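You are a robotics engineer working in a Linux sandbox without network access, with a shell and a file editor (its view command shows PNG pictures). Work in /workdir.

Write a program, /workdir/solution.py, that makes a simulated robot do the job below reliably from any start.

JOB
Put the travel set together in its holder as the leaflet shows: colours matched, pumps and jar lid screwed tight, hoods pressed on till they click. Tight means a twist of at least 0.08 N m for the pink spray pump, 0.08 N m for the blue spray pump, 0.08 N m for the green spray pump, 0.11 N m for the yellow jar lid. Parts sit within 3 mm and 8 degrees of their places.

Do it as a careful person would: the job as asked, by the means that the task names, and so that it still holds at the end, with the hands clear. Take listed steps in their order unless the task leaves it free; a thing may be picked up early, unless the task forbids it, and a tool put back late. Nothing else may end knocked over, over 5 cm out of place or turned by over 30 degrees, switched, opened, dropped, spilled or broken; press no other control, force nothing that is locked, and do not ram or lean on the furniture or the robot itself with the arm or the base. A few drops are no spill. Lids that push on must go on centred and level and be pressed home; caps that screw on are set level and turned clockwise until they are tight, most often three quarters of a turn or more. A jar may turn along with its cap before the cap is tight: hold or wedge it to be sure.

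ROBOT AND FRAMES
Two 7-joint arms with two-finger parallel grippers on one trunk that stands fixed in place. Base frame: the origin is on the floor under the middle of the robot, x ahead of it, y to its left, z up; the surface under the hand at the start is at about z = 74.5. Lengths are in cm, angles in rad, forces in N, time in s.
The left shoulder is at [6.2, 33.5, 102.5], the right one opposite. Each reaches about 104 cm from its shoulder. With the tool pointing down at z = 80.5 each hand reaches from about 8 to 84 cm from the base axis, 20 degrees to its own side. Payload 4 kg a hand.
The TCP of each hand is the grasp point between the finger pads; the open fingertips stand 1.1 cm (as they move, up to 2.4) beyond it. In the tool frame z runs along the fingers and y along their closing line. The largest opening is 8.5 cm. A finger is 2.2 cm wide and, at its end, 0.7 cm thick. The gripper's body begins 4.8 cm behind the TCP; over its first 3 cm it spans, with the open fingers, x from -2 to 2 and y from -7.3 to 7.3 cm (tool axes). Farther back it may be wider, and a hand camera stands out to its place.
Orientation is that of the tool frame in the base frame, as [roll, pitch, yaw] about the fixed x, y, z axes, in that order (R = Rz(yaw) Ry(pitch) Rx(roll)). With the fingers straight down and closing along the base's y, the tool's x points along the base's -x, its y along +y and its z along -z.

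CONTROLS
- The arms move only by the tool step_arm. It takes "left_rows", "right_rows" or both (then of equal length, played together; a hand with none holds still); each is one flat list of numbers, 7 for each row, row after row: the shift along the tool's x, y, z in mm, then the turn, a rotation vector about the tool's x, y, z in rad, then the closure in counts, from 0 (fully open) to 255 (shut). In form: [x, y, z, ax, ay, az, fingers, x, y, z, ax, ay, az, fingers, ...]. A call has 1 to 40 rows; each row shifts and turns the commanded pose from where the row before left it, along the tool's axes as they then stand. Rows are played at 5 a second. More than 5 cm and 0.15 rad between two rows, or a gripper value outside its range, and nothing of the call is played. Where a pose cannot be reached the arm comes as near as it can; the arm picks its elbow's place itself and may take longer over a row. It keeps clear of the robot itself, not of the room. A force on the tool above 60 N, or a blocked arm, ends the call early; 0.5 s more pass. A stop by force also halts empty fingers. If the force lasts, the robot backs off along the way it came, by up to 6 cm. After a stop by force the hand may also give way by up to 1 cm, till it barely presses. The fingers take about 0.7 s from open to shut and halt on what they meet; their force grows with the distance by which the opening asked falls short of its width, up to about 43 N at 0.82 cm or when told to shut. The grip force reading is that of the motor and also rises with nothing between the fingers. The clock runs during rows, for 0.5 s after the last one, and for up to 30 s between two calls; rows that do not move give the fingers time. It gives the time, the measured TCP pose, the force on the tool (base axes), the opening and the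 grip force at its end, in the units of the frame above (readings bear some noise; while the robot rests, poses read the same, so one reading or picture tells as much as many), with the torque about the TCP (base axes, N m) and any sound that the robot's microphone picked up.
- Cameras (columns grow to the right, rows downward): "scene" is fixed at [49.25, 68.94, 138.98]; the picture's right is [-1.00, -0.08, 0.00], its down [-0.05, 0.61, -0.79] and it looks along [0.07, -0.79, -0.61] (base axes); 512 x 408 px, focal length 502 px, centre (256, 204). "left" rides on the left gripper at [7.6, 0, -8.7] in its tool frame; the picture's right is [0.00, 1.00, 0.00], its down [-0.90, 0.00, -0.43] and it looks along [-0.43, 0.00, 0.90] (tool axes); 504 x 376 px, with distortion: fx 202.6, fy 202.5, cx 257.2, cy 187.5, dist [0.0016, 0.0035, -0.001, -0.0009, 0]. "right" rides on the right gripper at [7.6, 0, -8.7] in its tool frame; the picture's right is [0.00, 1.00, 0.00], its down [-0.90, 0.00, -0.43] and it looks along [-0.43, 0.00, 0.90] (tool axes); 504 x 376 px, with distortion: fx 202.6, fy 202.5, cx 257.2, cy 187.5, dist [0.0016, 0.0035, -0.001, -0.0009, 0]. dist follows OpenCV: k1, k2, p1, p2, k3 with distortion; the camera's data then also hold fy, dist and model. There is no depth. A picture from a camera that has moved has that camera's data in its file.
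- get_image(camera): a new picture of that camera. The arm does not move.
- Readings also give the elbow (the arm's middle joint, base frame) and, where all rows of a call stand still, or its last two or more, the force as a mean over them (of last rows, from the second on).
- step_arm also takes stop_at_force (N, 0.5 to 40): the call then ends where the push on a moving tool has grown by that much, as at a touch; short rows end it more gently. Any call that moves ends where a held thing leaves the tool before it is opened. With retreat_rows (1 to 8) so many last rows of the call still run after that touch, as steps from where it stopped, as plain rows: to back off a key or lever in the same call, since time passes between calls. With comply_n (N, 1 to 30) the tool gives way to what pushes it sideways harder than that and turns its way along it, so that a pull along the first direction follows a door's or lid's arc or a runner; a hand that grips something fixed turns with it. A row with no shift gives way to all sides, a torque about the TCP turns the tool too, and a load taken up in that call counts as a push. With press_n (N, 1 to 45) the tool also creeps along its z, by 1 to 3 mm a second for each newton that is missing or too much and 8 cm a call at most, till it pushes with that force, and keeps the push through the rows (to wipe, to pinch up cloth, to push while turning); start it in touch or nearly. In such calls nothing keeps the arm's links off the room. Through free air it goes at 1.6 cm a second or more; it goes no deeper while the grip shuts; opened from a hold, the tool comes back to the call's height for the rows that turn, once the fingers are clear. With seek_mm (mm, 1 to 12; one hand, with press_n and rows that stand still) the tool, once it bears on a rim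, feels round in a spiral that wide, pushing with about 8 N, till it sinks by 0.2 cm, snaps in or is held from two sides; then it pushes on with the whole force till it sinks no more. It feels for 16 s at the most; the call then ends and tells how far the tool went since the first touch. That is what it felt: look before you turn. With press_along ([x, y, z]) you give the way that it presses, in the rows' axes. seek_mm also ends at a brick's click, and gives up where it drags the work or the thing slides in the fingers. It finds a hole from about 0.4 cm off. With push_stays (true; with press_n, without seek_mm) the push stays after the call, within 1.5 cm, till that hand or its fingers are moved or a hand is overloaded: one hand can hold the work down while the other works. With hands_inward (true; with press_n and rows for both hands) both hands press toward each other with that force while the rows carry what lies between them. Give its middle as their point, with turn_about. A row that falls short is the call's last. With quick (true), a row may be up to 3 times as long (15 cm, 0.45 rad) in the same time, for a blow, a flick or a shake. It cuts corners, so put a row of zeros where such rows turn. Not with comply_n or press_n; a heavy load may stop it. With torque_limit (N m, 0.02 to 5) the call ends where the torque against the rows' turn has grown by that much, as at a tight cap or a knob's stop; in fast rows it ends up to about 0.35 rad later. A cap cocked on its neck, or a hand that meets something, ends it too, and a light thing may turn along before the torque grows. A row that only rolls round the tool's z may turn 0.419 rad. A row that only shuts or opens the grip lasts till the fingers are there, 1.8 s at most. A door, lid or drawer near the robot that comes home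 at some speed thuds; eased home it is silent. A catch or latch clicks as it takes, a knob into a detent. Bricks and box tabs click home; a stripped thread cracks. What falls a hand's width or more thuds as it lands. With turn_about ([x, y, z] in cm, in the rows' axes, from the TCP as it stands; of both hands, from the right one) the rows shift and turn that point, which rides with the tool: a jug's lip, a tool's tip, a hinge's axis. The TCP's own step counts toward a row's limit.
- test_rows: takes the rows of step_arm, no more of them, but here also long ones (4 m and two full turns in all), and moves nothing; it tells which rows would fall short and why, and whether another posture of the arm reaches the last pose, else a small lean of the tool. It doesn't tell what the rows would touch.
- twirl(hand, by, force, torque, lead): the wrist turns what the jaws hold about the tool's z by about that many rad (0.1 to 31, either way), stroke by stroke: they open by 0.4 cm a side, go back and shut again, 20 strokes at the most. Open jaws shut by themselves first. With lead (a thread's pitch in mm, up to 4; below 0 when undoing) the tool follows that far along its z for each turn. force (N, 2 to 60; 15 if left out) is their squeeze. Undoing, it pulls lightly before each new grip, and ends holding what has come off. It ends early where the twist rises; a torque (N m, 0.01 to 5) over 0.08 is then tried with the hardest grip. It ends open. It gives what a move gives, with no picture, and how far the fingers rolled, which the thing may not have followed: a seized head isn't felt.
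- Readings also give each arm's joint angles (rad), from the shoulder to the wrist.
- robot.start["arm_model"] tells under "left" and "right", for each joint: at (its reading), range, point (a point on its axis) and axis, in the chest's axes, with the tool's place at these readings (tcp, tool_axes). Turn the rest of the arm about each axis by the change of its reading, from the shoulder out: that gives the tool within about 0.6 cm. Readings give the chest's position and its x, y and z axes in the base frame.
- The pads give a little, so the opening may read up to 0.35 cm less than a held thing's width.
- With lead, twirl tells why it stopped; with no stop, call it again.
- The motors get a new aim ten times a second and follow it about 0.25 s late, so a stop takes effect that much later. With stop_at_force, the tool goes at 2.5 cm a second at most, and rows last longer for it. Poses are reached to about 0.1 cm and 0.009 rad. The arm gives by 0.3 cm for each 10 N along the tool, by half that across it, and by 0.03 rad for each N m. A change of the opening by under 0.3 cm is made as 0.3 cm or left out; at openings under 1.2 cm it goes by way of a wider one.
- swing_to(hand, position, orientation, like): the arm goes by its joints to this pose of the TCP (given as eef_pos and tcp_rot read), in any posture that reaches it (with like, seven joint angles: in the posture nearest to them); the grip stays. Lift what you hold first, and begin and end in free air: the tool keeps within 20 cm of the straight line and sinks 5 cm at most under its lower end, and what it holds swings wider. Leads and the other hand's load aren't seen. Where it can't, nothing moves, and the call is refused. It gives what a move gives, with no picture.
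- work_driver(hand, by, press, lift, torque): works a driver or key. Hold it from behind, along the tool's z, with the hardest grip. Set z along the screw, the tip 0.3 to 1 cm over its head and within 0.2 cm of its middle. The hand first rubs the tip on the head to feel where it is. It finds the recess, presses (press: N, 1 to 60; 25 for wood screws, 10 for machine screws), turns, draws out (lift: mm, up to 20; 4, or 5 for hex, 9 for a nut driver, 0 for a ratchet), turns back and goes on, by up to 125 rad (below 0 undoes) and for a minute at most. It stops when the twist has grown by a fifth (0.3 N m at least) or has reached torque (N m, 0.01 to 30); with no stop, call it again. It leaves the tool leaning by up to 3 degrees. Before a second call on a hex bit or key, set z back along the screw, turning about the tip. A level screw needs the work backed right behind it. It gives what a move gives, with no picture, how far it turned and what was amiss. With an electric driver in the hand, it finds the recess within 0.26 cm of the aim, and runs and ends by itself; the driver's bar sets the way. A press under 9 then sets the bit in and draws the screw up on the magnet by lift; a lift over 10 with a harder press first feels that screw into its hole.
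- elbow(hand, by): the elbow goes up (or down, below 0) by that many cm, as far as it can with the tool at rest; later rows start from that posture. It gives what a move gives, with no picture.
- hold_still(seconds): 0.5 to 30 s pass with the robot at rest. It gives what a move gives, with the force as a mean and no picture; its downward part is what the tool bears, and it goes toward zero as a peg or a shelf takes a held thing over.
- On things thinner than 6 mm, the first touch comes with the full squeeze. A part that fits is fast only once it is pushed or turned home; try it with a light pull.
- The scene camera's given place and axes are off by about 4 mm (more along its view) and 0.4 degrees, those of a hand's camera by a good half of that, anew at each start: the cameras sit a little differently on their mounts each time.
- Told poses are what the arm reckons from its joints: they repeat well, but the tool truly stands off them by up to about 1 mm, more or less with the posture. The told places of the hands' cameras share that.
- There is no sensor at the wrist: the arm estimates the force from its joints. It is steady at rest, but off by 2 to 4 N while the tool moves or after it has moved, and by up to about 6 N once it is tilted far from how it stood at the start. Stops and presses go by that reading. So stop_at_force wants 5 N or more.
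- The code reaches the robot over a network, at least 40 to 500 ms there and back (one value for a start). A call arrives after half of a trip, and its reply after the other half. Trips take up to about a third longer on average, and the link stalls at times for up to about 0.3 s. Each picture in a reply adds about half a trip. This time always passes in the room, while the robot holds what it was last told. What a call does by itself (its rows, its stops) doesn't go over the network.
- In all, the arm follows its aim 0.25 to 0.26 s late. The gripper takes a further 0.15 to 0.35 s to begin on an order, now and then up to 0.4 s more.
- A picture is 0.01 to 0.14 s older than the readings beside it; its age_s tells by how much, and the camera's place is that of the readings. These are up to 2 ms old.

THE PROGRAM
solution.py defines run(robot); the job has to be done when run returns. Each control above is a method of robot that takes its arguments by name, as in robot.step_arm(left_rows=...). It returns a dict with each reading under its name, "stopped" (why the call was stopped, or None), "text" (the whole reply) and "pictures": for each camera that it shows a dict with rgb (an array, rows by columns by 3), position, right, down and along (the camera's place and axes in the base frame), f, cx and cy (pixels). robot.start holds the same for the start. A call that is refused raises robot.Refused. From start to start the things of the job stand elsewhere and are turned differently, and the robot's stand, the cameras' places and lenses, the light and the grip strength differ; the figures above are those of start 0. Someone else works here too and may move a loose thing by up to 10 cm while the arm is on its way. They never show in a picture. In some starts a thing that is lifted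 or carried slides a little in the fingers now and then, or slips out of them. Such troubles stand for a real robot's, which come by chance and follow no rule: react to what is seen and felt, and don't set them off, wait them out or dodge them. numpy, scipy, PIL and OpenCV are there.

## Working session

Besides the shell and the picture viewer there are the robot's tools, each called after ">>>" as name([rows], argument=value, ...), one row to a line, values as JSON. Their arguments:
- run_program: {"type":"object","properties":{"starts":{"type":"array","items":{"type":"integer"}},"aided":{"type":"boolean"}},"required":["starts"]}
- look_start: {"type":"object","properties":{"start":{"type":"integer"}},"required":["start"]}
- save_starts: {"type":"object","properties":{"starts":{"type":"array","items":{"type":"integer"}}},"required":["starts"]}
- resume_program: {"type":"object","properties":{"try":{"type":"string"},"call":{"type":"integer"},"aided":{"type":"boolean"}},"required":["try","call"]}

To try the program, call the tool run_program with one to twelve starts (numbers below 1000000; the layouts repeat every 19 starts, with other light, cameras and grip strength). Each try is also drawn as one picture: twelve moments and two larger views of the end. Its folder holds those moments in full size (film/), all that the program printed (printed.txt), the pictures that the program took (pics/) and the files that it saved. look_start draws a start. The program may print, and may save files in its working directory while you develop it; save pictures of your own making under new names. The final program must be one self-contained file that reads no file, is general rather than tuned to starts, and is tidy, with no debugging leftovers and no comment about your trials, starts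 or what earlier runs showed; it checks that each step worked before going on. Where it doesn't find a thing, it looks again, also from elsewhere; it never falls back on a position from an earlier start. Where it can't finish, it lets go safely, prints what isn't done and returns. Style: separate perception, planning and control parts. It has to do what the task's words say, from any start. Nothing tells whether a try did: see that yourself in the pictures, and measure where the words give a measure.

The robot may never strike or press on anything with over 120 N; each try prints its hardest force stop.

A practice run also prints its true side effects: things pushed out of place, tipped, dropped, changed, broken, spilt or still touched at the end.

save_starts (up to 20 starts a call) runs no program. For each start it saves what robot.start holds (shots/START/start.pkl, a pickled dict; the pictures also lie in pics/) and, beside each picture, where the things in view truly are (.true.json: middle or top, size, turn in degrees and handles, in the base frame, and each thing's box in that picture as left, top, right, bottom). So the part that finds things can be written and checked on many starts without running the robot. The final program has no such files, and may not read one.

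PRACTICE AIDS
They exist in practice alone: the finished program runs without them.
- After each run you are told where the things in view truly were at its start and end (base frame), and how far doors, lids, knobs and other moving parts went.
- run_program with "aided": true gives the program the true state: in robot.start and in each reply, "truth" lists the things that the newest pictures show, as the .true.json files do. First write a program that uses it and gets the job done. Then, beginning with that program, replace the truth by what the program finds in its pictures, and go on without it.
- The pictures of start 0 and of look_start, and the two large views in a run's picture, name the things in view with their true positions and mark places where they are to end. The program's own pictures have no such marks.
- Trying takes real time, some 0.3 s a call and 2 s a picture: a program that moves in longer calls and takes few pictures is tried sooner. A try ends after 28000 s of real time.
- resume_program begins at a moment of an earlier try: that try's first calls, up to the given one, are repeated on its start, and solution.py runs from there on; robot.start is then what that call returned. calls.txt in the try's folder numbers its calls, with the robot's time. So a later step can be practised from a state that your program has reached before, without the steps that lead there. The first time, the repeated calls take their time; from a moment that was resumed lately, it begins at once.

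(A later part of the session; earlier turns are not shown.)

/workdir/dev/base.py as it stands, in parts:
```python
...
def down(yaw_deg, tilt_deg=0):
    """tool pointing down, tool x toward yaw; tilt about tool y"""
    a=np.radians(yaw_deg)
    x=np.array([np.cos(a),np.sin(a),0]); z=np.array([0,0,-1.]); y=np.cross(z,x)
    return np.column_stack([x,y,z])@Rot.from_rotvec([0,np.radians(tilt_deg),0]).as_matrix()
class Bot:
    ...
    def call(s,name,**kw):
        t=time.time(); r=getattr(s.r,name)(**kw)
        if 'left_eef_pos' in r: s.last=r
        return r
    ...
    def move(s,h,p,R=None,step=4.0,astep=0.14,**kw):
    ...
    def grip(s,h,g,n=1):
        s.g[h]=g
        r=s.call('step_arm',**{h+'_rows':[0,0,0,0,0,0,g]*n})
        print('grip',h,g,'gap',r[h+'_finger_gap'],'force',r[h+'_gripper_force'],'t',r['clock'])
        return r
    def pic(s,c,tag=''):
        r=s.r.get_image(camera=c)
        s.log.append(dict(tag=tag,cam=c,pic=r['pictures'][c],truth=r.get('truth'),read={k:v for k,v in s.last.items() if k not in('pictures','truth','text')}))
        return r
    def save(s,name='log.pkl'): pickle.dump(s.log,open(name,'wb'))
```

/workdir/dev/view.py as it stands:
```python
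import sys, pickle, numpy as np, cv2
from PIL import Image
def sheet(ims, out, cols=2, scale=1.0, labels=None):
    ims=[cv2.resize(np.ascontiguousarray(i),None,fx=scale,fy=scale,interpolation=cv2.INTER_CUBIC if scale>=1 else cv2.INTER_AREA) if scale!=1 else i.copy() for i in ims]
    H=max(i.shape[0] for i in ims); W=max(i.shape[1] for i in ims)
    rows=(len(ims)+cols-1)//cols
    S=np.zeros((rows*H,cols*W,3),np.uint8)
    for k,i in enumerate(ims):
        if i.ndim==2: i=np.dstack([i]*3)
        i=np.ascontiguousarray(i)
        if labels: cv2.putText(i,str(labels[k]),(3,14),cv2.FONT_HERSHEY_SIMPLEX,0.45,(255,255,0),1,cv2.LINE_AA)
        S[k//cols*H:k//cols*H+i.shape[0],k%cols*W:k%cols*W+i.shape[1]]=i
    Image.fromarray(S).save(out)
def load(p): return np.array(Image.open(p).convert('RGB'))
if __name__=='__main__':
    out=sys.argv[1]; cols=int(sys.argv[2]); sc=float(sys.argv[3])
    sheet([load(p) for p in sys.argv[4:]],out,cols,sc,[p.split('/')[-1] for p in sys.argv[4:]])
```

View /workdir/tmp/a.png

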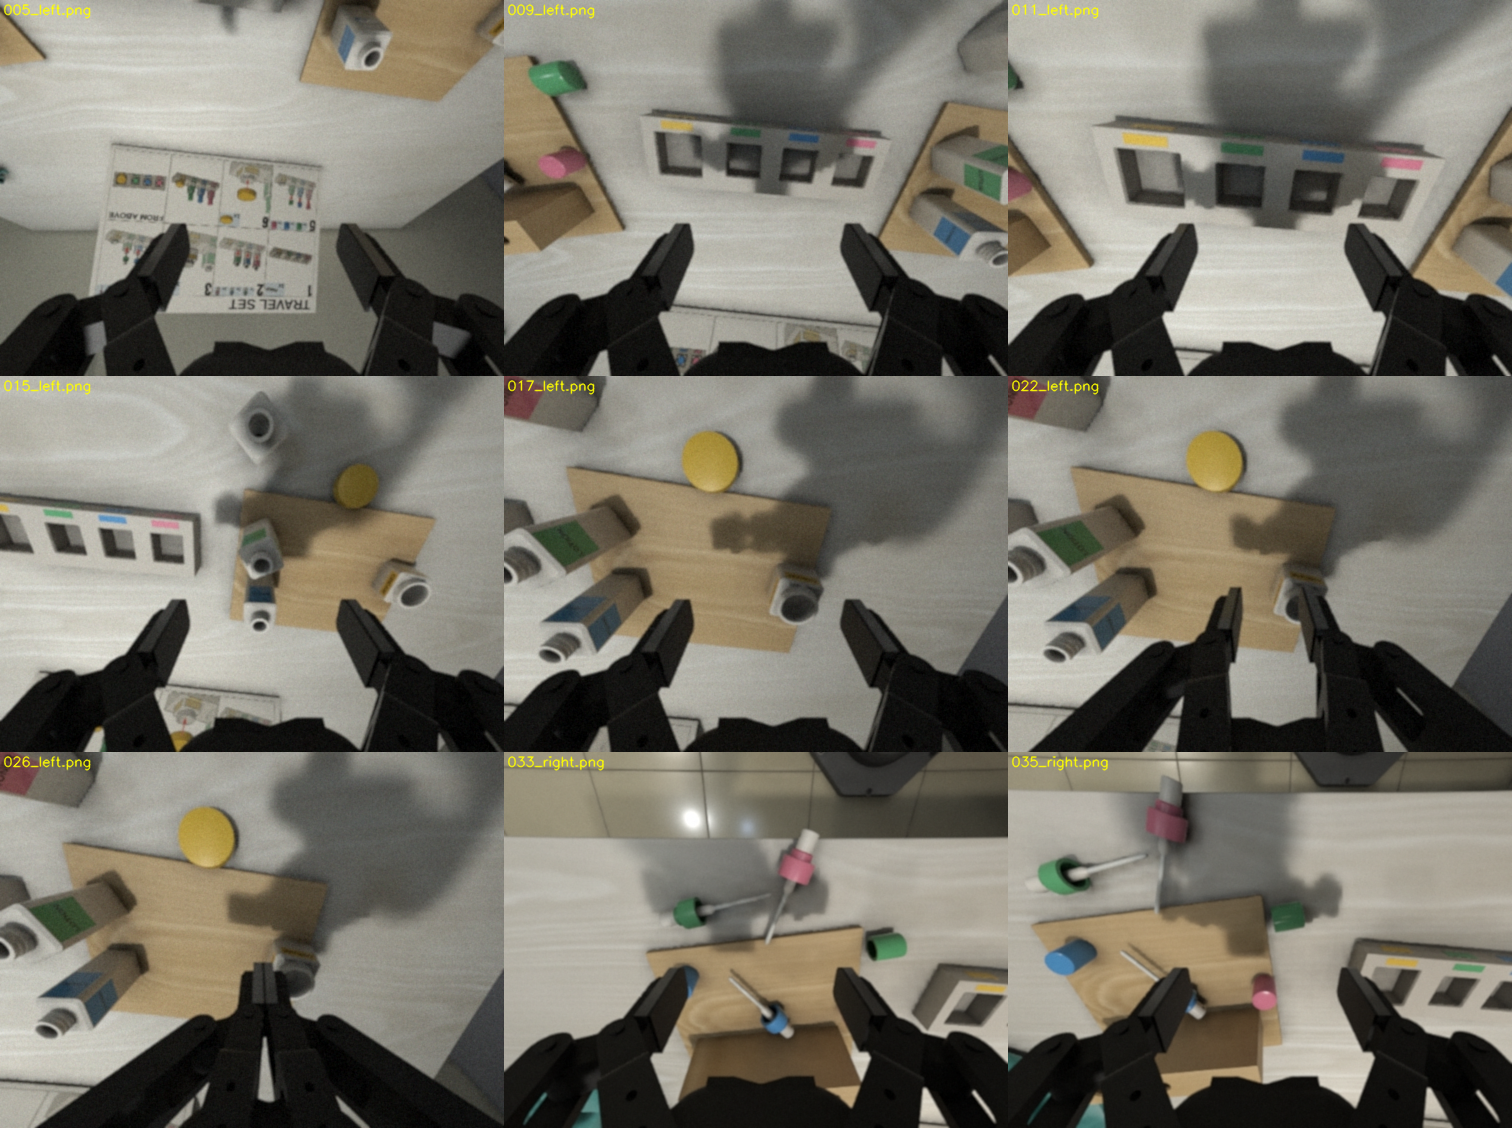

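```bash
cd /workdir; cat > dev/e2.py <<'EOF'
CP=np.array([7.6,0,-8.7]); CA=np.array([-0.432,0,0.902])
def look(b,h,target,dist,yaw,tilt,tag,up=0):
    R=down(yaw,tilt); p=np.array(target)-R@(CP+CA*dist)+R@np.array([-up,0,0])
    b.move(h,p,R); b.pic(h,tag)
def run(robot):
    b=Bot(robot)
    T={t['name']:t for t in robot.start['truth']}
    print(T.keys())
    L=T.get('travel set leaflet'); print(L)
    b.move('left',[55,10,105],down(180))
    for y,z in[(5,93),(-12,93),(5,84),(-12,84)]:
        look(b,'left',[86 if z>90 else 81,y-2,z],21,180,-30,'leaf',-1.5)
    b.move('left',[55,10,105],down(180))
    h=T['travel set holder']['centre']
    look(b,'left',[h[0],h[1],77.1],17,174,25,'holder')
    b.move('left',[50,10,100],down(180))
    c=T['pink travel bottle']['centre']
    look(b,'left',[c[0],c[1],82],16,180,25,'bottle')
    b.move('left',[50,20,100],down(180))
    c=T['yellow travel jar']['centre']
    look(b,'left',[c[0],c[1],79],15,180,25,'jar')
    b.move('left',[50,20,100],down(180))
    c=T['pink spray pump']['centre']
    b.move('right',[45,-38,95],down(180))
    look(b,'right',c,15,180,25,'pump')
    b.move('right',[45,-38,95],down(180))
    c=T['green pump hood']['centre']
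    look(b,'right',c,15,180,25,'hood')
    b.move('right',[45,-38,95],down(180))
    b.save()
EOF
cat dev/base.py dev/e2.py > solution.py
```

```text
(no output)
```

>>> run_program(starts=[0], aided=true)

```text
start 0: the program ran to its end; ended at 36 s after 26 calls; force stops 0; side effects: none; picture: runs/003_start0/film.png
truly, at the start (base frame, cm): travel set holder middle [54.0, -9.0, 75.8], turned -96.0 degrees; pink travel bottle middle [44.2, 9.8, 78.7], turned 131.0 degrees; blue travel bottle middle [59.9, 9.9, 79.5], turned 178.0 degrees; green travel bottle middle [53.6, 10.0, 79.5], turned -66.0 degrees; yellow travel jar middle [59.2, 26.9, 77.4], turned 166.0 degrees; pink spray pump middle [41.7, -36.8, 75.8], turned -19.0 degrees; pink pump hood middle [54.1, -29.2, 76.6], turned -121.0 degrees; blue spray pump middle [53.2, -38.8, 76.6], turned -66.0 degrees; blue pump hood middle [50.1, -46.3, 76.6], turned -33.0 degrees; green spray pump middle [42.8, -42.7, 75.8], turned 104.0 degrees; green pump hood middle [46.6, -27.1, 75.7], turned -169.0 degrees; yellow jar lid middle [48.4, 19.9, 75.6], turned 31.0 degrees; pump rack middle [55.6, -38.5, 78.2], turned -83.0 degrees; bottle board middle [59.1, 17.8, 74.9], turned -98.0 degrees
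truly, at the end (base frame, cm): travel set holder middle [54.0, -9.0, 75.8], turned -96.0 degrees; pink travel bottle middle [44.2, 9.8, 78.7], turned 131.0 degrees; blue travel bottle middle [59.9, 9.9, 79.5], turned 178.0 degrees; green travel bottle middle [53.6, 10.0, 79.5], turned -66.0 degrees; yellow travel jar middle [59.2, 26.9, 77.4], turned 166.0 degrees; pink spray pump middle [41.7, -36.8, 75.8], turned -19.0 degrees; pink pump hood middle [54.1, -29.2, 76.6], turned -121.0 degrees; blue spray pump middle [53.2, -38.8, 76.6], turned -66.0 degrees; blue pump hood middle [50.1, -46.3, 76.6], turned -33.0 degrees; green spray pump middle [42.8, -42.7, 75.8], turned 104.0 degrees; green pump hood middle [46.6, -27.1, 75.7], turned -169.0 degrees; yellow jar lid middle [48.4, 19.9, 75.6], turned 31.0 degrees; pump rack middle [55.6, -38.5, 78.2], turned -83.0 degrees; bottle board middle [59.1, 17.8, 74.9], turned -98.0 degrees; teal face towel middle [76.6, -63.9, 76.5], its own corners [[82.7, -73.8, 75.9], [69.8, -64.0, 74.8], [69.3, -65.2, 78.6], [86.9, -54.8, 74.8]], 32% lying open
dict_keys(['travel set holder', 'pink travel bottle', 'blue travel bottle', 'green travel bottle', 'yellow travel jar', 'pink spray pump', 'pink pump hood', 'blue spray pump', 'blue pump hood', 'green spray pump', 'green pump hood', 'yellow jar lid', 'pump rack', 'bottle board'])
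None
move left [ 55.  10. 105.] err [-0.04  0.01  0.06] 0.002 F [0.5, 1.8, 0.6] t 1.2
move left [ 78.3   3.  100.4] err [-0.01 -0.   -0.13] 0.004 F [0.0, 3.3, -0.8] t 3.4
move left [ 78.3 -14.  100.4] err [-0.1   6.92 -0.03] 0.008 F [1.0, 2.9, 0.3] t 5.6
move left [73.3  3.  91.4] err [-0.08 -0.02  0.01] 0.003 F [0.8, 2.5, -0.1] t 8.2
move left [ 73.3 -14.   91.4] err [ 0.11  0.02 -0.03] 0.002 F [0.5, 2.1, 0.1] t 10.2
move left [ 55.  10. 105.] err [-0.1   0.03 -0.08] 0.006 F [0.0, 1.8, -0.5] t 13.1
move left [57.  -9.3 83. ] err [-0.54  4.52  5.07] 0.104 F [0.4, 1.2, 0.5] t 15.5
move left [ 50.  10. 100.] err [-0.06 -0.07  0.1 ] 0.006 F [1.0, 0.3, 0.4] t 18.4
move left [47.2  9.8 86.9] err [0.06 0.06 0.09] 0.004 F [0.0, 0.6, 0.8] t 19.9
move left [ 50.  20. 100.] err [-0.06 -0.03  0.06] 0.004 F [-0.6, 0.2, 0.1] t 22.1
move left [62.3 26.9 82.9] err [-0.03 -0.01  0.02] 0.002 F [0.7, 0.5, -0.3] t 24.8
move left [ 50.  20. 100.] err [ 0.12 -0.01 -0.09] 0.007 F [-0.7, 0.6, 0.4] t 27.8
move right [ 45. -38.  95.] err [-0.02 -0.04  0.01] 0.002 F [2.4, 0.4, -0.6] t 29.3
move right [ 44.8 -36.8  79.7] err [-0.06  0.05 -0.07] 0.008 F [1.5, 0.8, 0.2] t 30.9
move right [ 45. -38.  95.] err [-0.06 -0.05  0.1 ] 0.006 F [1.3, 0.9, -0.3] t 32.8
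move right [ 49.7 -27.1  79.6] err [ 0.07  0.08 -0.13] 0.005 F [1.0, 1.9, 0.4] t 34.5
move right [ 45. -38.  95.] err [-0.14 -0.09  0.08] 0.01 F [0.7, 1.6, 0.5] t 36.4
```

```bash
cd /workdir; python3 -c "
import pickle,sys; sys.path.insert(0,'dev')
from view import *
L=pickle.load(open('runs/003_start0/log.pkl','rb'))
ims=[l['pic']['rgb'] for l in L]
sheet([i[::-1,::-1][60:330,60:440] for i in ims[:4]],'tmp/a.png',2,2)
sheet([i[110:260,170:350] for i in ims[5:9]],'tmp/c.png',2,4)
"
```

```text
(no output)
```

View /workdir/tmp/a.png

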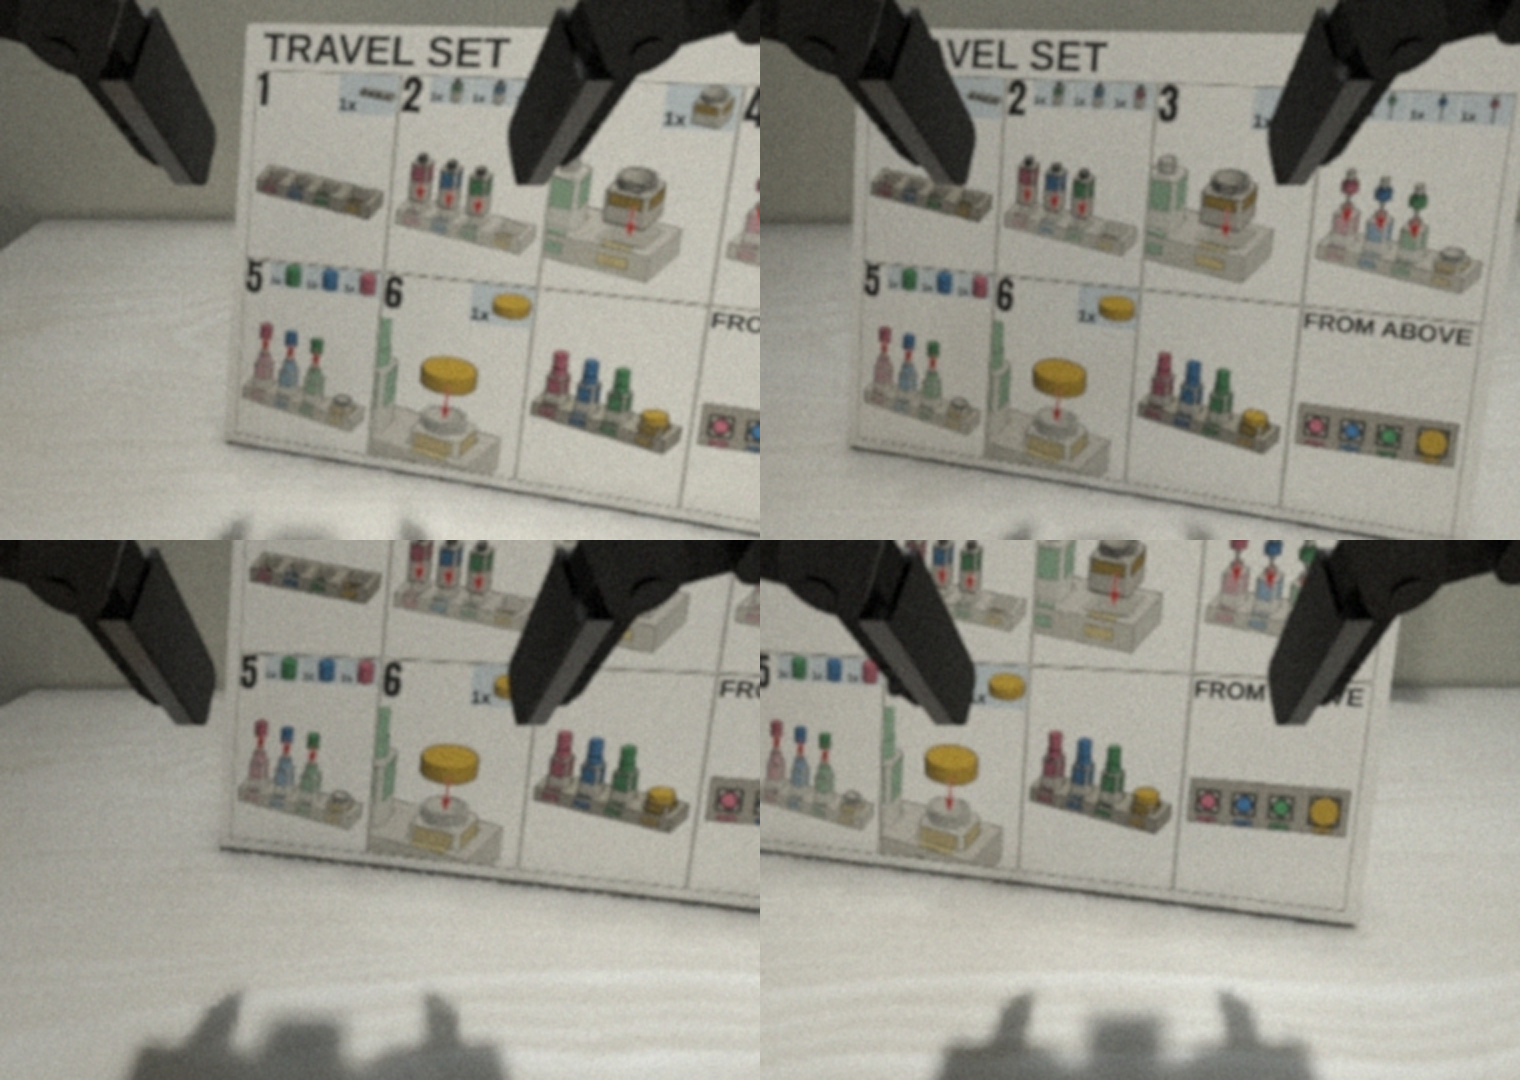

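View /workdir/tmp/c.png

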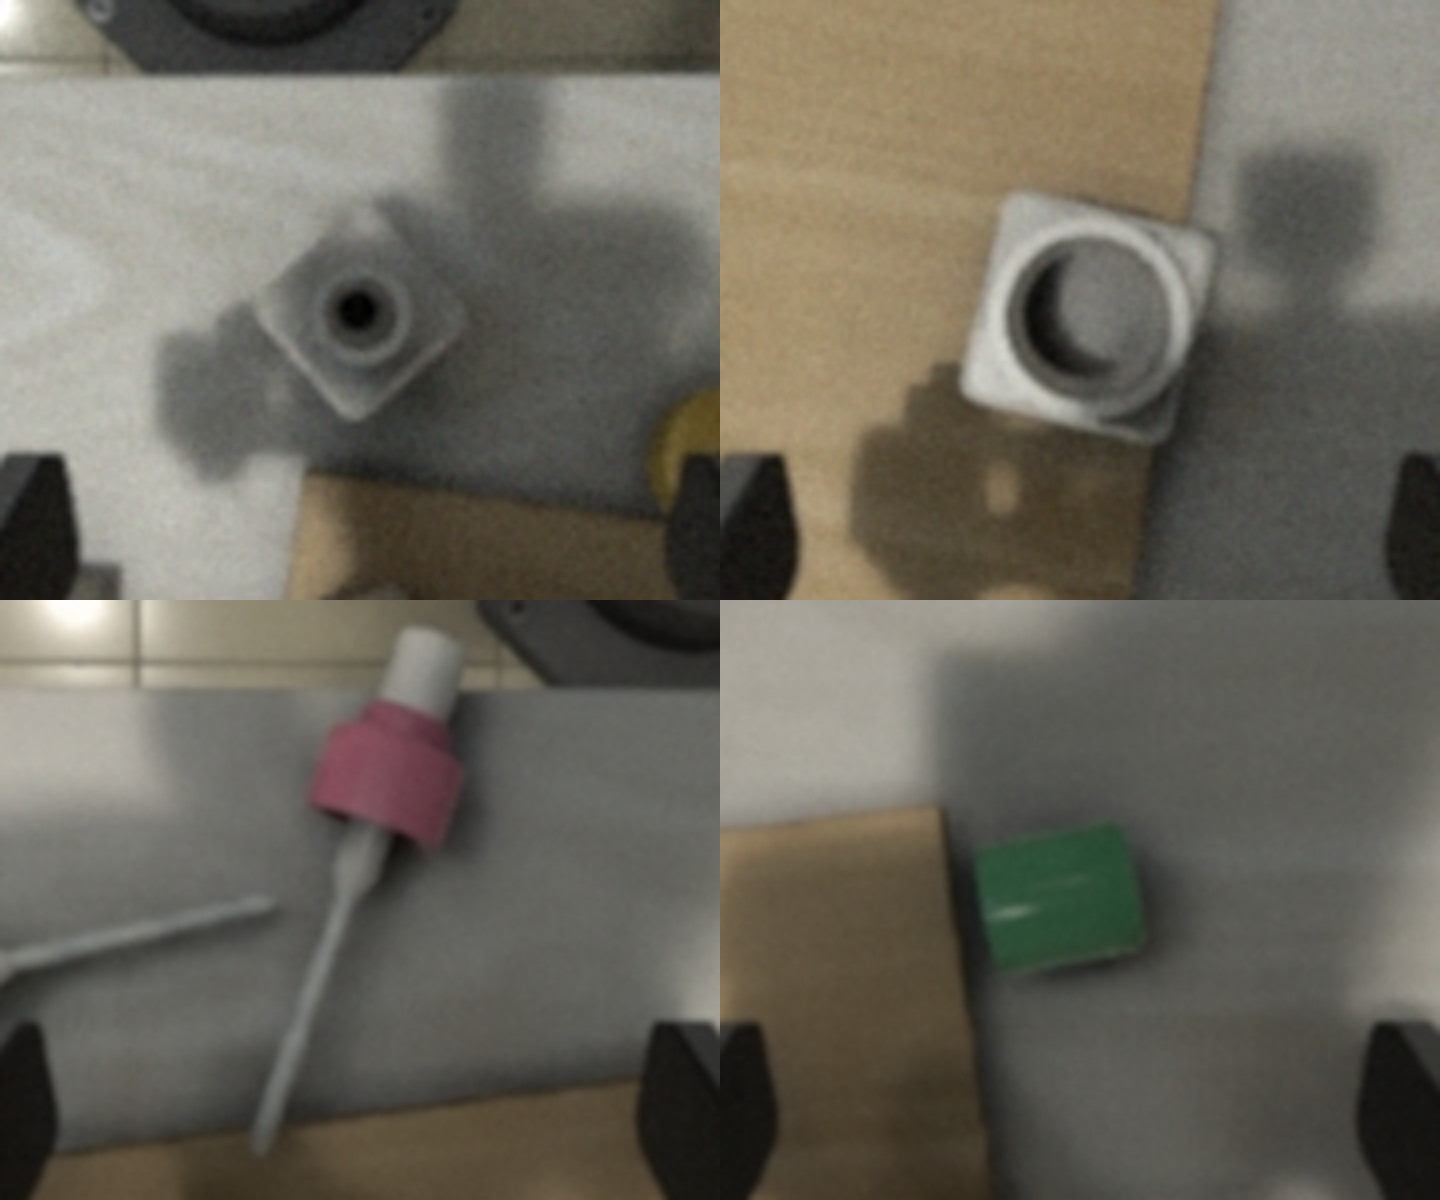

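```bash
cd /workdir; cat > dev/cam.py <<'EOF'
import numpy as np, cv2
def project(pic,P):
    P=np.asarray(P,float); d=P-np.asarray(pic['position'])
    x=d@np.asarray(pic['right']); y=d@np.asarray(pic['down']); z=d@np.asarray(pic['along'])
    x=x/z; y=y/z
    if 'dist' in pic:
        k1,k2,p1,p2,k3=pic['dist']; r2=x*x+y*y; k=1+r2*(k1+r2*(k2+r2*k3))
        x,y=x*k+2*p1*x*y+p2*(r2+2*x*x), y*k+p1*(r2+2*y*y)+2*p2*x*y
    return np.stack([pic['f']*x+pic['cx'],pic.get('fy',pic['f'])*y+pic['cy']],-1)
def rect(pic,o,ex,ey,w,h,ppc=30,grid=True,gain=1.0):
    X,Y=np.meshgrid((np.arange(int(w*ppc))+.5)/ppc-w/2,h/2-(np.arange(int(h*ppc))+.5)/ppc)
    P=np.asarray(o,float)+X[...,None]*np.asarray(ex,float)+Y[...,None]*np.asarray(ey,float)
    uv=project(pic,P).astype(np.float32)
    im=cv2.remap(pic['rgb'],uv[...,0],uv[...,1],cv2.INTER_CUBIC)
    im=np.clip(im*gain,0,255).astype(np.uint8)
    if grid:
        for i in range(-int(w/2),int(w/2)+1):
            for j in range(-int(h/2),int(h/2)+1):
                cv2.circle(im,(int((i+w/2)*ppc),int((h/2-j)*ppc)),2 if (i%5==0 and j%5==0) else 1,(255,0,0),-1)
    return im
EOF
python3 -c "
import pickle,sys; sys.path.insert(0,'dev')
from view import *; from cam import *
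L=pickle.load(open('runs/002_start0/log.pkl','rb'))+pickle.load(open('runs/003_start0/log.pkl','rb'))
a=np.radians(-96); ex=[np.cos(a),np.sin(a),0]; ey=[-np.sin(a),np.cos(a),0]
ims=[rect(l['pic'],[54,-9,77.1],ex,ey,26,9,50,gain=1.3) for l in L if l['tag']=='holder']
sheet(ims[1:],'tmp/a.png',1,1)
"
```

```text
(no output)
```

View /workdir/tmp/a.png

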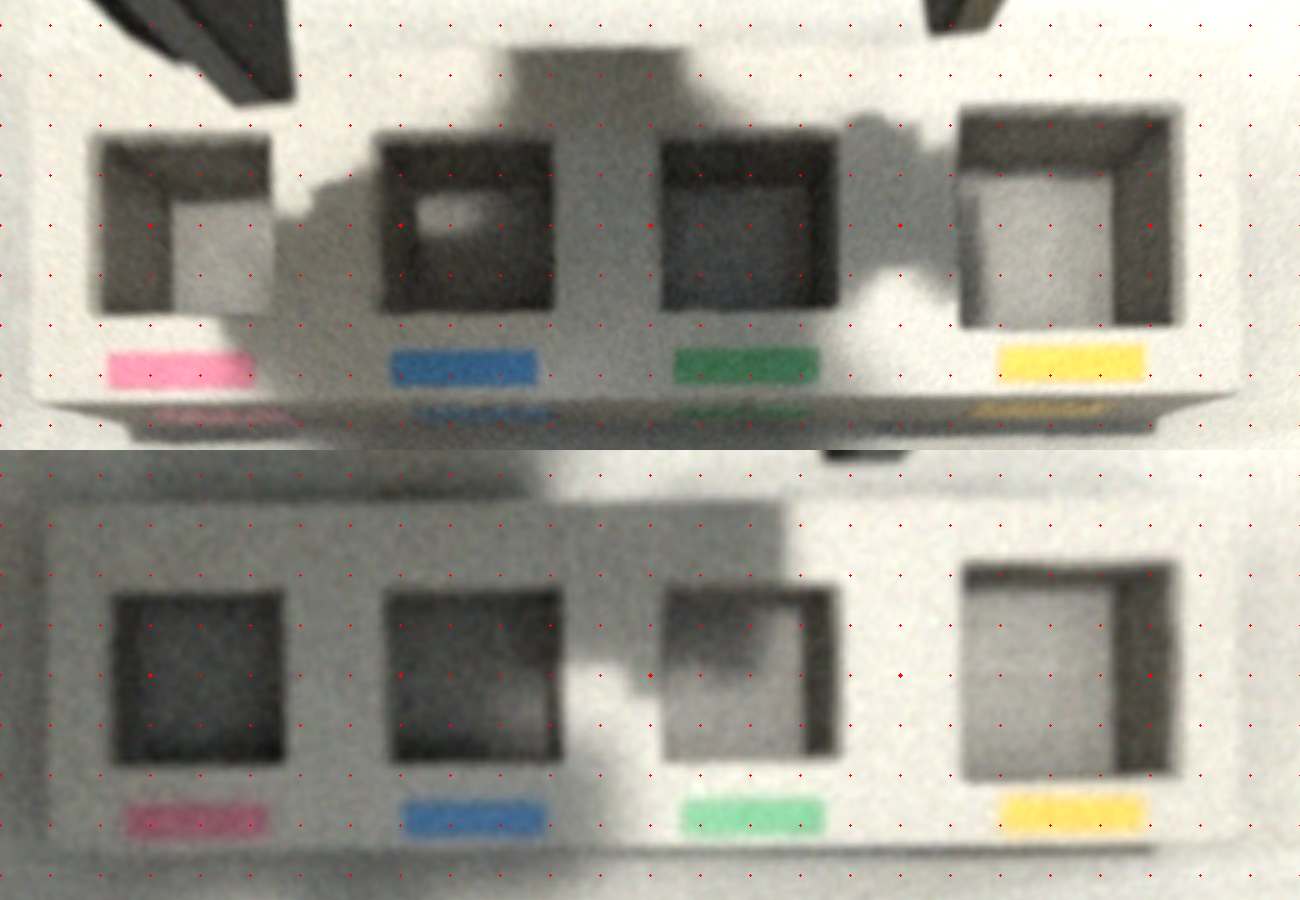

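```bash
cd /workdir; cat >> dev/base.py <<'EOF'
def cnt(gap): return int(np.clip(round((8.5-gap)/8.5*255+ (0 if gap>8 else 0)),0,255))
def tipz(gap): return -3.3+np.sqrt(5.75**2-(gap/2-0.57)**2)
def show(r,h,tag=''):
    extra={k:v for k,v in r.items() if not k.startswith(('left_','right_','chest')) and k not in('text','truth','pictures','clock') and 'joints allow' not in k and v is not None}
    print(tag,'t',r['clock'],'p',r[h+'_eef_pos'],'F',r[h+'_force'],'T',r[h+'_torque'],'gap',r[h+'_finger_gap'],'gf',r[h+'_gripper_force'],extra)
def tru(r,*keys):
    for t in r['truth']:
        if all(k in t['name'] for k in keys[0].split()) or any(all(k in t['name'] for k in kk.split()) for kk in keys[1:]): print('   truth',{k:v for k,v in t.items() if k not in('size','box')})
EOF
cat > dev/e3.py <<'EOF'
def run(robot):
    b=Bot(robot)
    T={t['name']:t for t in robot.start['truth']}
    H=np.array([54,-9,74.5]); a=np.radians(-96); ex=np.array([np.cos(a),np.sin(a),0])
    pk=H-8.6*ex
    h='left'
    # command semantic
    b.move(h,[44.2,9.8,95],down(221))
    show(b.call('hold_still',seconds=1),h,'hold')
    show(b.call('step_arm',left_rows=[0,0,0,0,0,0,0]),h,'zero')
    for i in range(3): show(b.call('step_arm',left_rows=[0,0,1,0,0,0,0]),h,'1mm')
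    b.move(h,[44.2,9.8,95],down(221)); b.grip(h,cnt(5.5))
    b.move(h,[44.2,9.8,81.6]); r=b.grip(h,255); show(r,h,'grip'); tru(r,'pink bottle')
    r=b.move(h,[44.2,9.8,92]); show(r,h); b.pic(h,'inhand_bottle')
    r=b.move(h,[pk[0],pk[1],92],down(174)); r=b.move(h,[pk[0],pk[1],85.5]); r=b.pic(h,'over'); tru(r,'pink bottle','holder')
    r=b.move(h,[pk[0],pk[1],81],stop_at_force=8,step=0.5); show(r,h,'ins'); r=b.pic(h,'in'); tru(r,'pink bottle','holder')
    b.grip(h,cnt(4.5)); r=b.move(h,[pk[0],pk[1],92]); r=b.pic(h,'after'); tru(r,'pink bottle','holder')
    # jar
    jp=H+8.4*ex
    b.move(h,[59.2,26.9,92],down(166)); b.grip(h,cnt(6.5)); b.move(h,[59.2,26.9,79.2]); r=b.grip(h,255); show(r,h,'grip')
    b.move(h,[59.2,26.9,90]); b.pic(h,'inhand_jar'); b.move(h,[jp[0],jp[1],90],down(174)); b.move(h,[jp[0],jp[1],82]); r=b.pic(h,'over'); tru(r,'jar','holder')
    r=b.move(h,[jp[0],jp[1],77.5],stop_at_force=8,step=0.5); show(r,h,'ins'); 
    b.grip(h,cnt(5.5)); b.move(h,[jp[0],jp[1],90]);r=b.pic(h,'after'); tru(r,'jar','holder')
    b.move(h,[45,25,100],down(180))
    # pump
    h='right'
    u=np.array([np.cos(np.radians(-19)),np.sin(np.radians(-19)),0]); c=np.array([41.7,-36.8,75.8])-2.05*u
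    def lean(u,n,th):
        z=u*np.cos(th)-n*np.sin(th); x=u*np.sin(th)+n*np.cos(th); return np.column_stack([x,np.cross(z,x),z])
    up=np.array([0,0,1.]); th=np.radians(45)
    R=lean(u,up,th)
    tip=c-0.45*up+0.45*u   # tip centre: lowest corner 1.1 under the axis ...
    tip=c+up*(-1.1+0.78)+u*(0.78-0.3)
    p=tip-R[:,2]*tipz(2.6)
    b.move(h,[40,-38,100],down(170)); b.move(h,[40,-38,100],down(80)); b.move(h,[40,-38,100],down(-19)); b.grip(h,cnt(4.5))
    b.move(h,p+[0,0,8],R); b.pic(h,'pre_pump'); r=b.move(h,p,stop_at_force=8); show(r,h)
    r=b.grip(h,255); show(r,h,'grip'); r=b.pic(h,'gr_pump'); tru(r,'pink pump')
    b.move(h,p+[0,0,20]); r=b.pic(h,'inhand_pump'); tru(r,'pink pump')
    off=R.T@(c-p); print('off',off)
    n=np.array([np.cos(np.radians(-150)),np.sin(np.radians(-150)),0])
    R2=lean(-up,n,th)
    neck=np.array([pk[0],pk[1],74.5+8.4+0.3])
    tgt=lambda dz: neck+up*dz-R2@off
    b.move(h,tgt(12)+[-5,-15,0],lean(-up,np.array([0,-1.,0]),th)); b.move(h,tgt(12),R2); b.move(h,tgt(8.2),R2); r=b.pic(h,'over'); tru(r,'pink pump','pink bottle'); b.pic('scene')
    b.save()
EOF
cat dev/base.py dev/e3.py > solution.py
```

```text
(no output)
```

>>> run_program(starts=[0], aided=true)

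```text
start 0: the program ran to its end; ended at 76 s after 50 calls; force stops 0; side effects: tv pink pump is still touched; picture: runs/004_start0/film.png
truly, at the start (base frame, cm): travel set holder middle [54.0, -9.0, 75.8], turned -96.0 degrees; pink travel bottle middle [44.2, 9.8, 78.7], turned 131.0 degrees; blue travel bottle middle [59.9, 9.9, 79.5], turned 178.0 degrees; green travel bottle middle [53.6, 10.0, 79.5], turned -66.0 degrees; yellow travel jar middle [59.2, 26.9, 77.4], turned 166.0 degrees; pink spray pump middle [41.7, -36.8, 75.8], turned -19.0 degrees; pink pump hood middle [54.1, -29.2, 76.6], turned -121.0 degrees; blue spray pump middle [53.2, -38.8, 76.6], turned -66.0 degrees; blue pump hood middle [50.1, -46.3, 76.6], turned -33.0 degrees; green spray pump middle [42.8, -42.7, 75.8], turned 104.0 degrees; green pump hood middle [46.6, -27.1, 75.7], turned -169.0 degrees; yellow jar lid middle [48.4, 19.9, 75.6], turned 31.0 degrees; pump rack middle [55.6, -38.5, 78.2], turned -83.0 degrees; bottle board middle [59.1, 17.8, 74.9], turned -98.0 degrees
truly, at the end (base frame, cm): travel set holder middle [54.0, -9.0, 75.8], turned -96.0 degrees; pink travel bottle middle [54.8, -0.4, 79.2], turned 84.0 degrees; blue travel bottle middle [59.9, 9.9, 79.5], turned 178.0 degrees; green travel bottle middle [53.6, 10.0, 79.5], turned -66.0 degrees; yellow travel jar middle [53.2, -17.3, 77.1], turned 174.0 degrees; pink spray pump middle [54.4, 1.8, 90.7], turned -136.0 degrees; pink pump hood middle [54.1, -29.2, 76.6], turned -121.0 degrees; blue spray pump middle [53.5, -39.0, 76.6], turned -50.0 degrees; blue pump hood middle [50.1, -46.3, 76.6], turned -33.0 degrees; green spray pump middle [42.8, -42.7, 75.8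], turned 104.0 degrees; green pump hood middle [46.6, -27.1, 75.7], turned -169.0 degrees; yellow jar lid middle [48.4, 19.9, 75.6], turned 31.0 degrees; bottle board middle [59.1, 17.8, 74.9], turned -98.0 degrees; travel set leaflet middle [91.1, -8.4, 87.8], turned -100.0 degrees; pump rack middle [55.6, -38.5, 78.2], turned -83.0 degrees
[-0.07 -0.06 -0.06] 0.003 F [-0.6, 0.8, 0.4] t 45.7
move right [ 40. -38. 100.] err [-0.04 -0.04 -0.09] 0.004 F [1.0, 1.0, -0.2] t 47.1
move right [ 40. -38. 100.] err [-0.14 -0.14  0.02] 0.295 F [0.1, 2.0, 1.2] t 50.0
move right [ 40. -38. 100.] err [-0.23 -0.11  0.01] 2.025 F [0.6, 1.0, 0.5] t 50.8
grip right 120 gap 4.51 force 0.0 t 52.4
move right [ 38.6 -35.7  85.2] err [ 1.05 -2.43 14.62] 2.097 F [1.4, 1.5, -1.2] t 53.2
STOP stopped in row 6 (right hand): the force on the tool changed by as much as was asked; the commanded pose now lies on the row's line, as far along as the tool got
move right [ 38.6 -35.7  77.2] err [ 0.04 -0.06  1.06] 0.002 F [2.8, 0.8, 1.4] t 63.3
 t 63.3 p [38.65, -35.8, 78.24] F [2.8, 0.8, 1.4] T [-0.1, 0.23, 0.07] gap 4.51 gf 0.6 {'stopped': "stopped in row 6 (right hand): the force on the tool changed by as much as was asked; the commanded pose now lies on the row's line, as far along as the tool got", 'stopped in row 6 (right hand)': "the force on the tool changed by as much as was asked; the commanded pose now lies on the row's line, as far along as the tool got"}
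grip right 255 gap 1.57 force 42.8 t 64.8
grip t 64.8 p [38.76, -35.82, 78.93] F [0.3, 0.3, 18.0] T [-0.01, 0.08, 0.02] gap 1.57 gf 42.8 {}
   truth {'name': 'pink spray pump', 'centre': [41.0, -35.6, 76.2], 'yaw': -122.0, 'tilt': 99, 'foot_top_z': [73.9, 78.4]}
   truth {'name': 'pink pump hood', 'centre': [54.1, -29.2, 76.6], 'yaw': -121.0, 'tilt': 0, 'foot_top_z': [75.3, 77.9]}
move right [ 38.6 -35.7  97.2] err [-0.13 -0.12 -0.68] 0.003 F [0.6, 0.8, -0.7] t 66.8
   truth {'name': 'pink spray pump', 'centre': [40.7, -35.7, 93.7], 'yaw': -122.0, 'tilt': 99, 'foot_top_z': [91.5, 95.9]}
   truth {'name': 'pink pump hood', 'centre': [54.1, -29.2, 76.6], 'yaw': -121.0, 'tilt': 0, 'foot_top_z': [75.3, 77.9]}
off [-1.13137085e-01  2.07346087e-15  1.83778720e+00]
move right [ 48.7 -16.1  96.4] err [-0.06 -0.   -0.06] 0.004 F [0.4, 1.2, 0.3] t 72.1
move right [53.7 -1.1 96.4] err [ 0.01  0.03 -0.02] 0.002 F [-0.5, 1.1, 1.5] t 74.4
move right [53.7 -1.1 92.6] err [ 0.08 -0.01  0.06] 0.004 F [1.1, 1.3, 2.5] t 75.3
   truth {'name': 'pink travel bottle', 'centre': [54.8, -0.4, 79.2], 'yaw': 84.0, 'tilt': 0, 'foot_top_z': [75.0, 83.4]}
   truth {'name': 'pink spray pump', 'centre': [54.4, 1.8, 90.7], 'yaw': -136.0, 'tilt': 95, 'foot_top_z': [88.5, 93.0]}
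   truth {'name': 'pink pump hood', 'centre': [54.1, -29.2, 76.6], 'yaw': -121.0, 'tilt': 0, 'foot_top_z': [75.3, 77.9]}
```

```bash
cd /workdir; head -42 runs/004_start0/printed.txt | cut -c1-210 | grep -v "^move left.*err \[.\{0,22\}\] 0.00"; python3 -c "
import pickle,sys; sys.path.insert(0,'dev')
from view import *
L=pickle.load(open('runs/004_start0/log.pkl','rb'))
sheet([l['pic']['rgb'] for l in L if l['cam']!='scene'][:9],'tmp/a.png',3,1,[l['tag'] for l in L])
"
```

```text
hold t 3.6 p [44.19, 9.77, 95.02] F [2.0, 0.5, -1.3] T [-0.16, 0.3, 0.04] gap 8.51 gf 0.1 {}
zero t 4.5 p [44.2, 9.77, 95.02] F [2.0, 0.5, -1.3] T [-0.17, 0.3, 0.04] gap 8.51 gf 0.1 {}
1mm t 5.4 p [44.21, 9.78, 94.9] F [1.3, 1.6, -0.8] T [-0.36, 0.19, -0.01] gap 8.51 gf 0.1 {}
1mm t 6.3 p [44.19, 9.78, 94.79] F [1.4, 2.2, -1.3] T [-0.41, 0.23, 0.11] gap 8.51 gf 0.1 {}
1mm t 7.2 p [44.21, 9.78, 94.66] F [0.8, 1.9, -1.7] T [-0.36, 0.09, 0.05] gap 8.51 gf 0.1 {}
grip left 90 gap 5.52 force 0.2 t 9.7
grip left 255 gap 3.19 force 42.6 t 12.6
grip t 12.6 p [44.09, 9.84, 81.6] F [0.6, 0.6, 0.5] T [-0.14, 0.05, 0.11] gap 3.19 gf 42.6 {}
   truth {'name': 'pink travel bottle', 'centre': [44.1, 9.9, 78.7], 'yaw': 131.0, 'tilt': 0, 'foot_top_z': [74.5, 82.9]}
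move left [44.2  9.8 92. ] err [ 0.1  -0.01  0.02] 0.0 F [1.9, 0.4, -0.8] t 14.1
 t 14.1 p [44.3, 9.79, 92.02] F [1.9, 0.4, -0.8] T [-0.05, 0.21, 0.06] gap 3.19 gf 42.9 {}
   truth {'name': 'travel set holder', 'centre': [54.0, -9.0, 75.8], 'yaw': -96.0, 'tilt': 0, 'foot_top_z': [74.5, 77.1]}
   truth {'name': 'pink travel bottle', 'centre': [55.0, -0.3, 82.6], 'yaw': 84.0, 'tilt': 0, 'foot_top_z': [78.4, 86.8]}
STOP stopped in row 10 (left hand): the force on the tool changed by as much as was asked; the commanded pose now lies on the row's line, as far along as the tool got
ins t 20.3 p [54.75, -0.41, 82.09] F [2.4, 0.3, 0.7] T [-0.1, 0.28, -0.05] gap 3.19 gf 42.6 {'stopped': "stopped in row 10 (left hand): the force on the tool changed by as much as was asked; the commanded pose 
   truth {'name': 'travel set holder', 'centre': [54.0, -9.0, 75.8], 'yaw': -96.0, 'tilt': 0, 'foot_top_z': [74.5, 77.1]}
   truth {'name': 'pink travel bottle', 'centre': [54.8, -0.4, 79.2], 'yaw': 84.0, 'tilt': 0, 'foot_top_z': [75.0, 83.4]}
grip left 120 gap 4.48 force 0.2 t 22.0
   truth {'name': 'travel set holder', 'centre': [54.0, -9.0, 75.8], 'yaw': -96.0, 'tilt': 0, 'foot_top_z': [74.5, 77.1]}
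   truth {'name': 'pink travel bottle', 'centre': [54.8, -0.4, 79.2], 'yaw': 84.0, 'tilt': 0, 'foot_top_z': [75.0, 83.4]}
grip left 60 gap 6.47 force 0.0 t 27.1
move left [59.2 26.9 79.2] err [-0.04  0.02  0.02] 0.0 F [1.7, 1.4, 0.8] t 28.6
grip left 255 gap 4.0 force 42.7 t 30.6
grip t 30.6 p [59.21, 26.96, 79.24] F [1.1, 1.9, 0.1] T [-0.3, 0.02, 0.01] gap 4.0 gf 42.7 {}
move left [59.2 26.9 90. ] err [-0.02 -0.02  0.04] 0.0 F [1.5, 1.0, -1.1] t 32.0
   truth {'name': 'travel set holder', 'centre': [54.0, -9.0, 75.8], 'yaw': -96.0, 'tilt': 0, 'foot_top_z': [74.5, 77.1]}
   truth {'name': 'yellow travel jar', 'centre': [53.2, -17.4, 80.3], 'yaw': 174.0, 'tilt': 0, 'foot_top_z': [78.1, 82.4]}
   truth {'name': 'yellow jar lid', 'centre': [48.4, 19.9, 75.6], 'yaw': 31.0, 'tilt': 12, 'foot_top_z': [74.3, 76.8]}
STOP stopped in row 8 (left hand): the force on the tool changed by as much as was asked; the commanded pose now lies on the row's line, as far along as the tool got
ins t 39.0 p [53.12, -17.3, 79.38] F [0.1, 0.8, 1.6] T [-0.05, -0.05, 0.16] gap 4.0 gf 42.5 {'stopped': "stopped in row 8 (left hand): the force on the tool changed by as much as was asked; the commanded pose n
grip left 90 gap 5.52 force 0.1 t 40.3
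```

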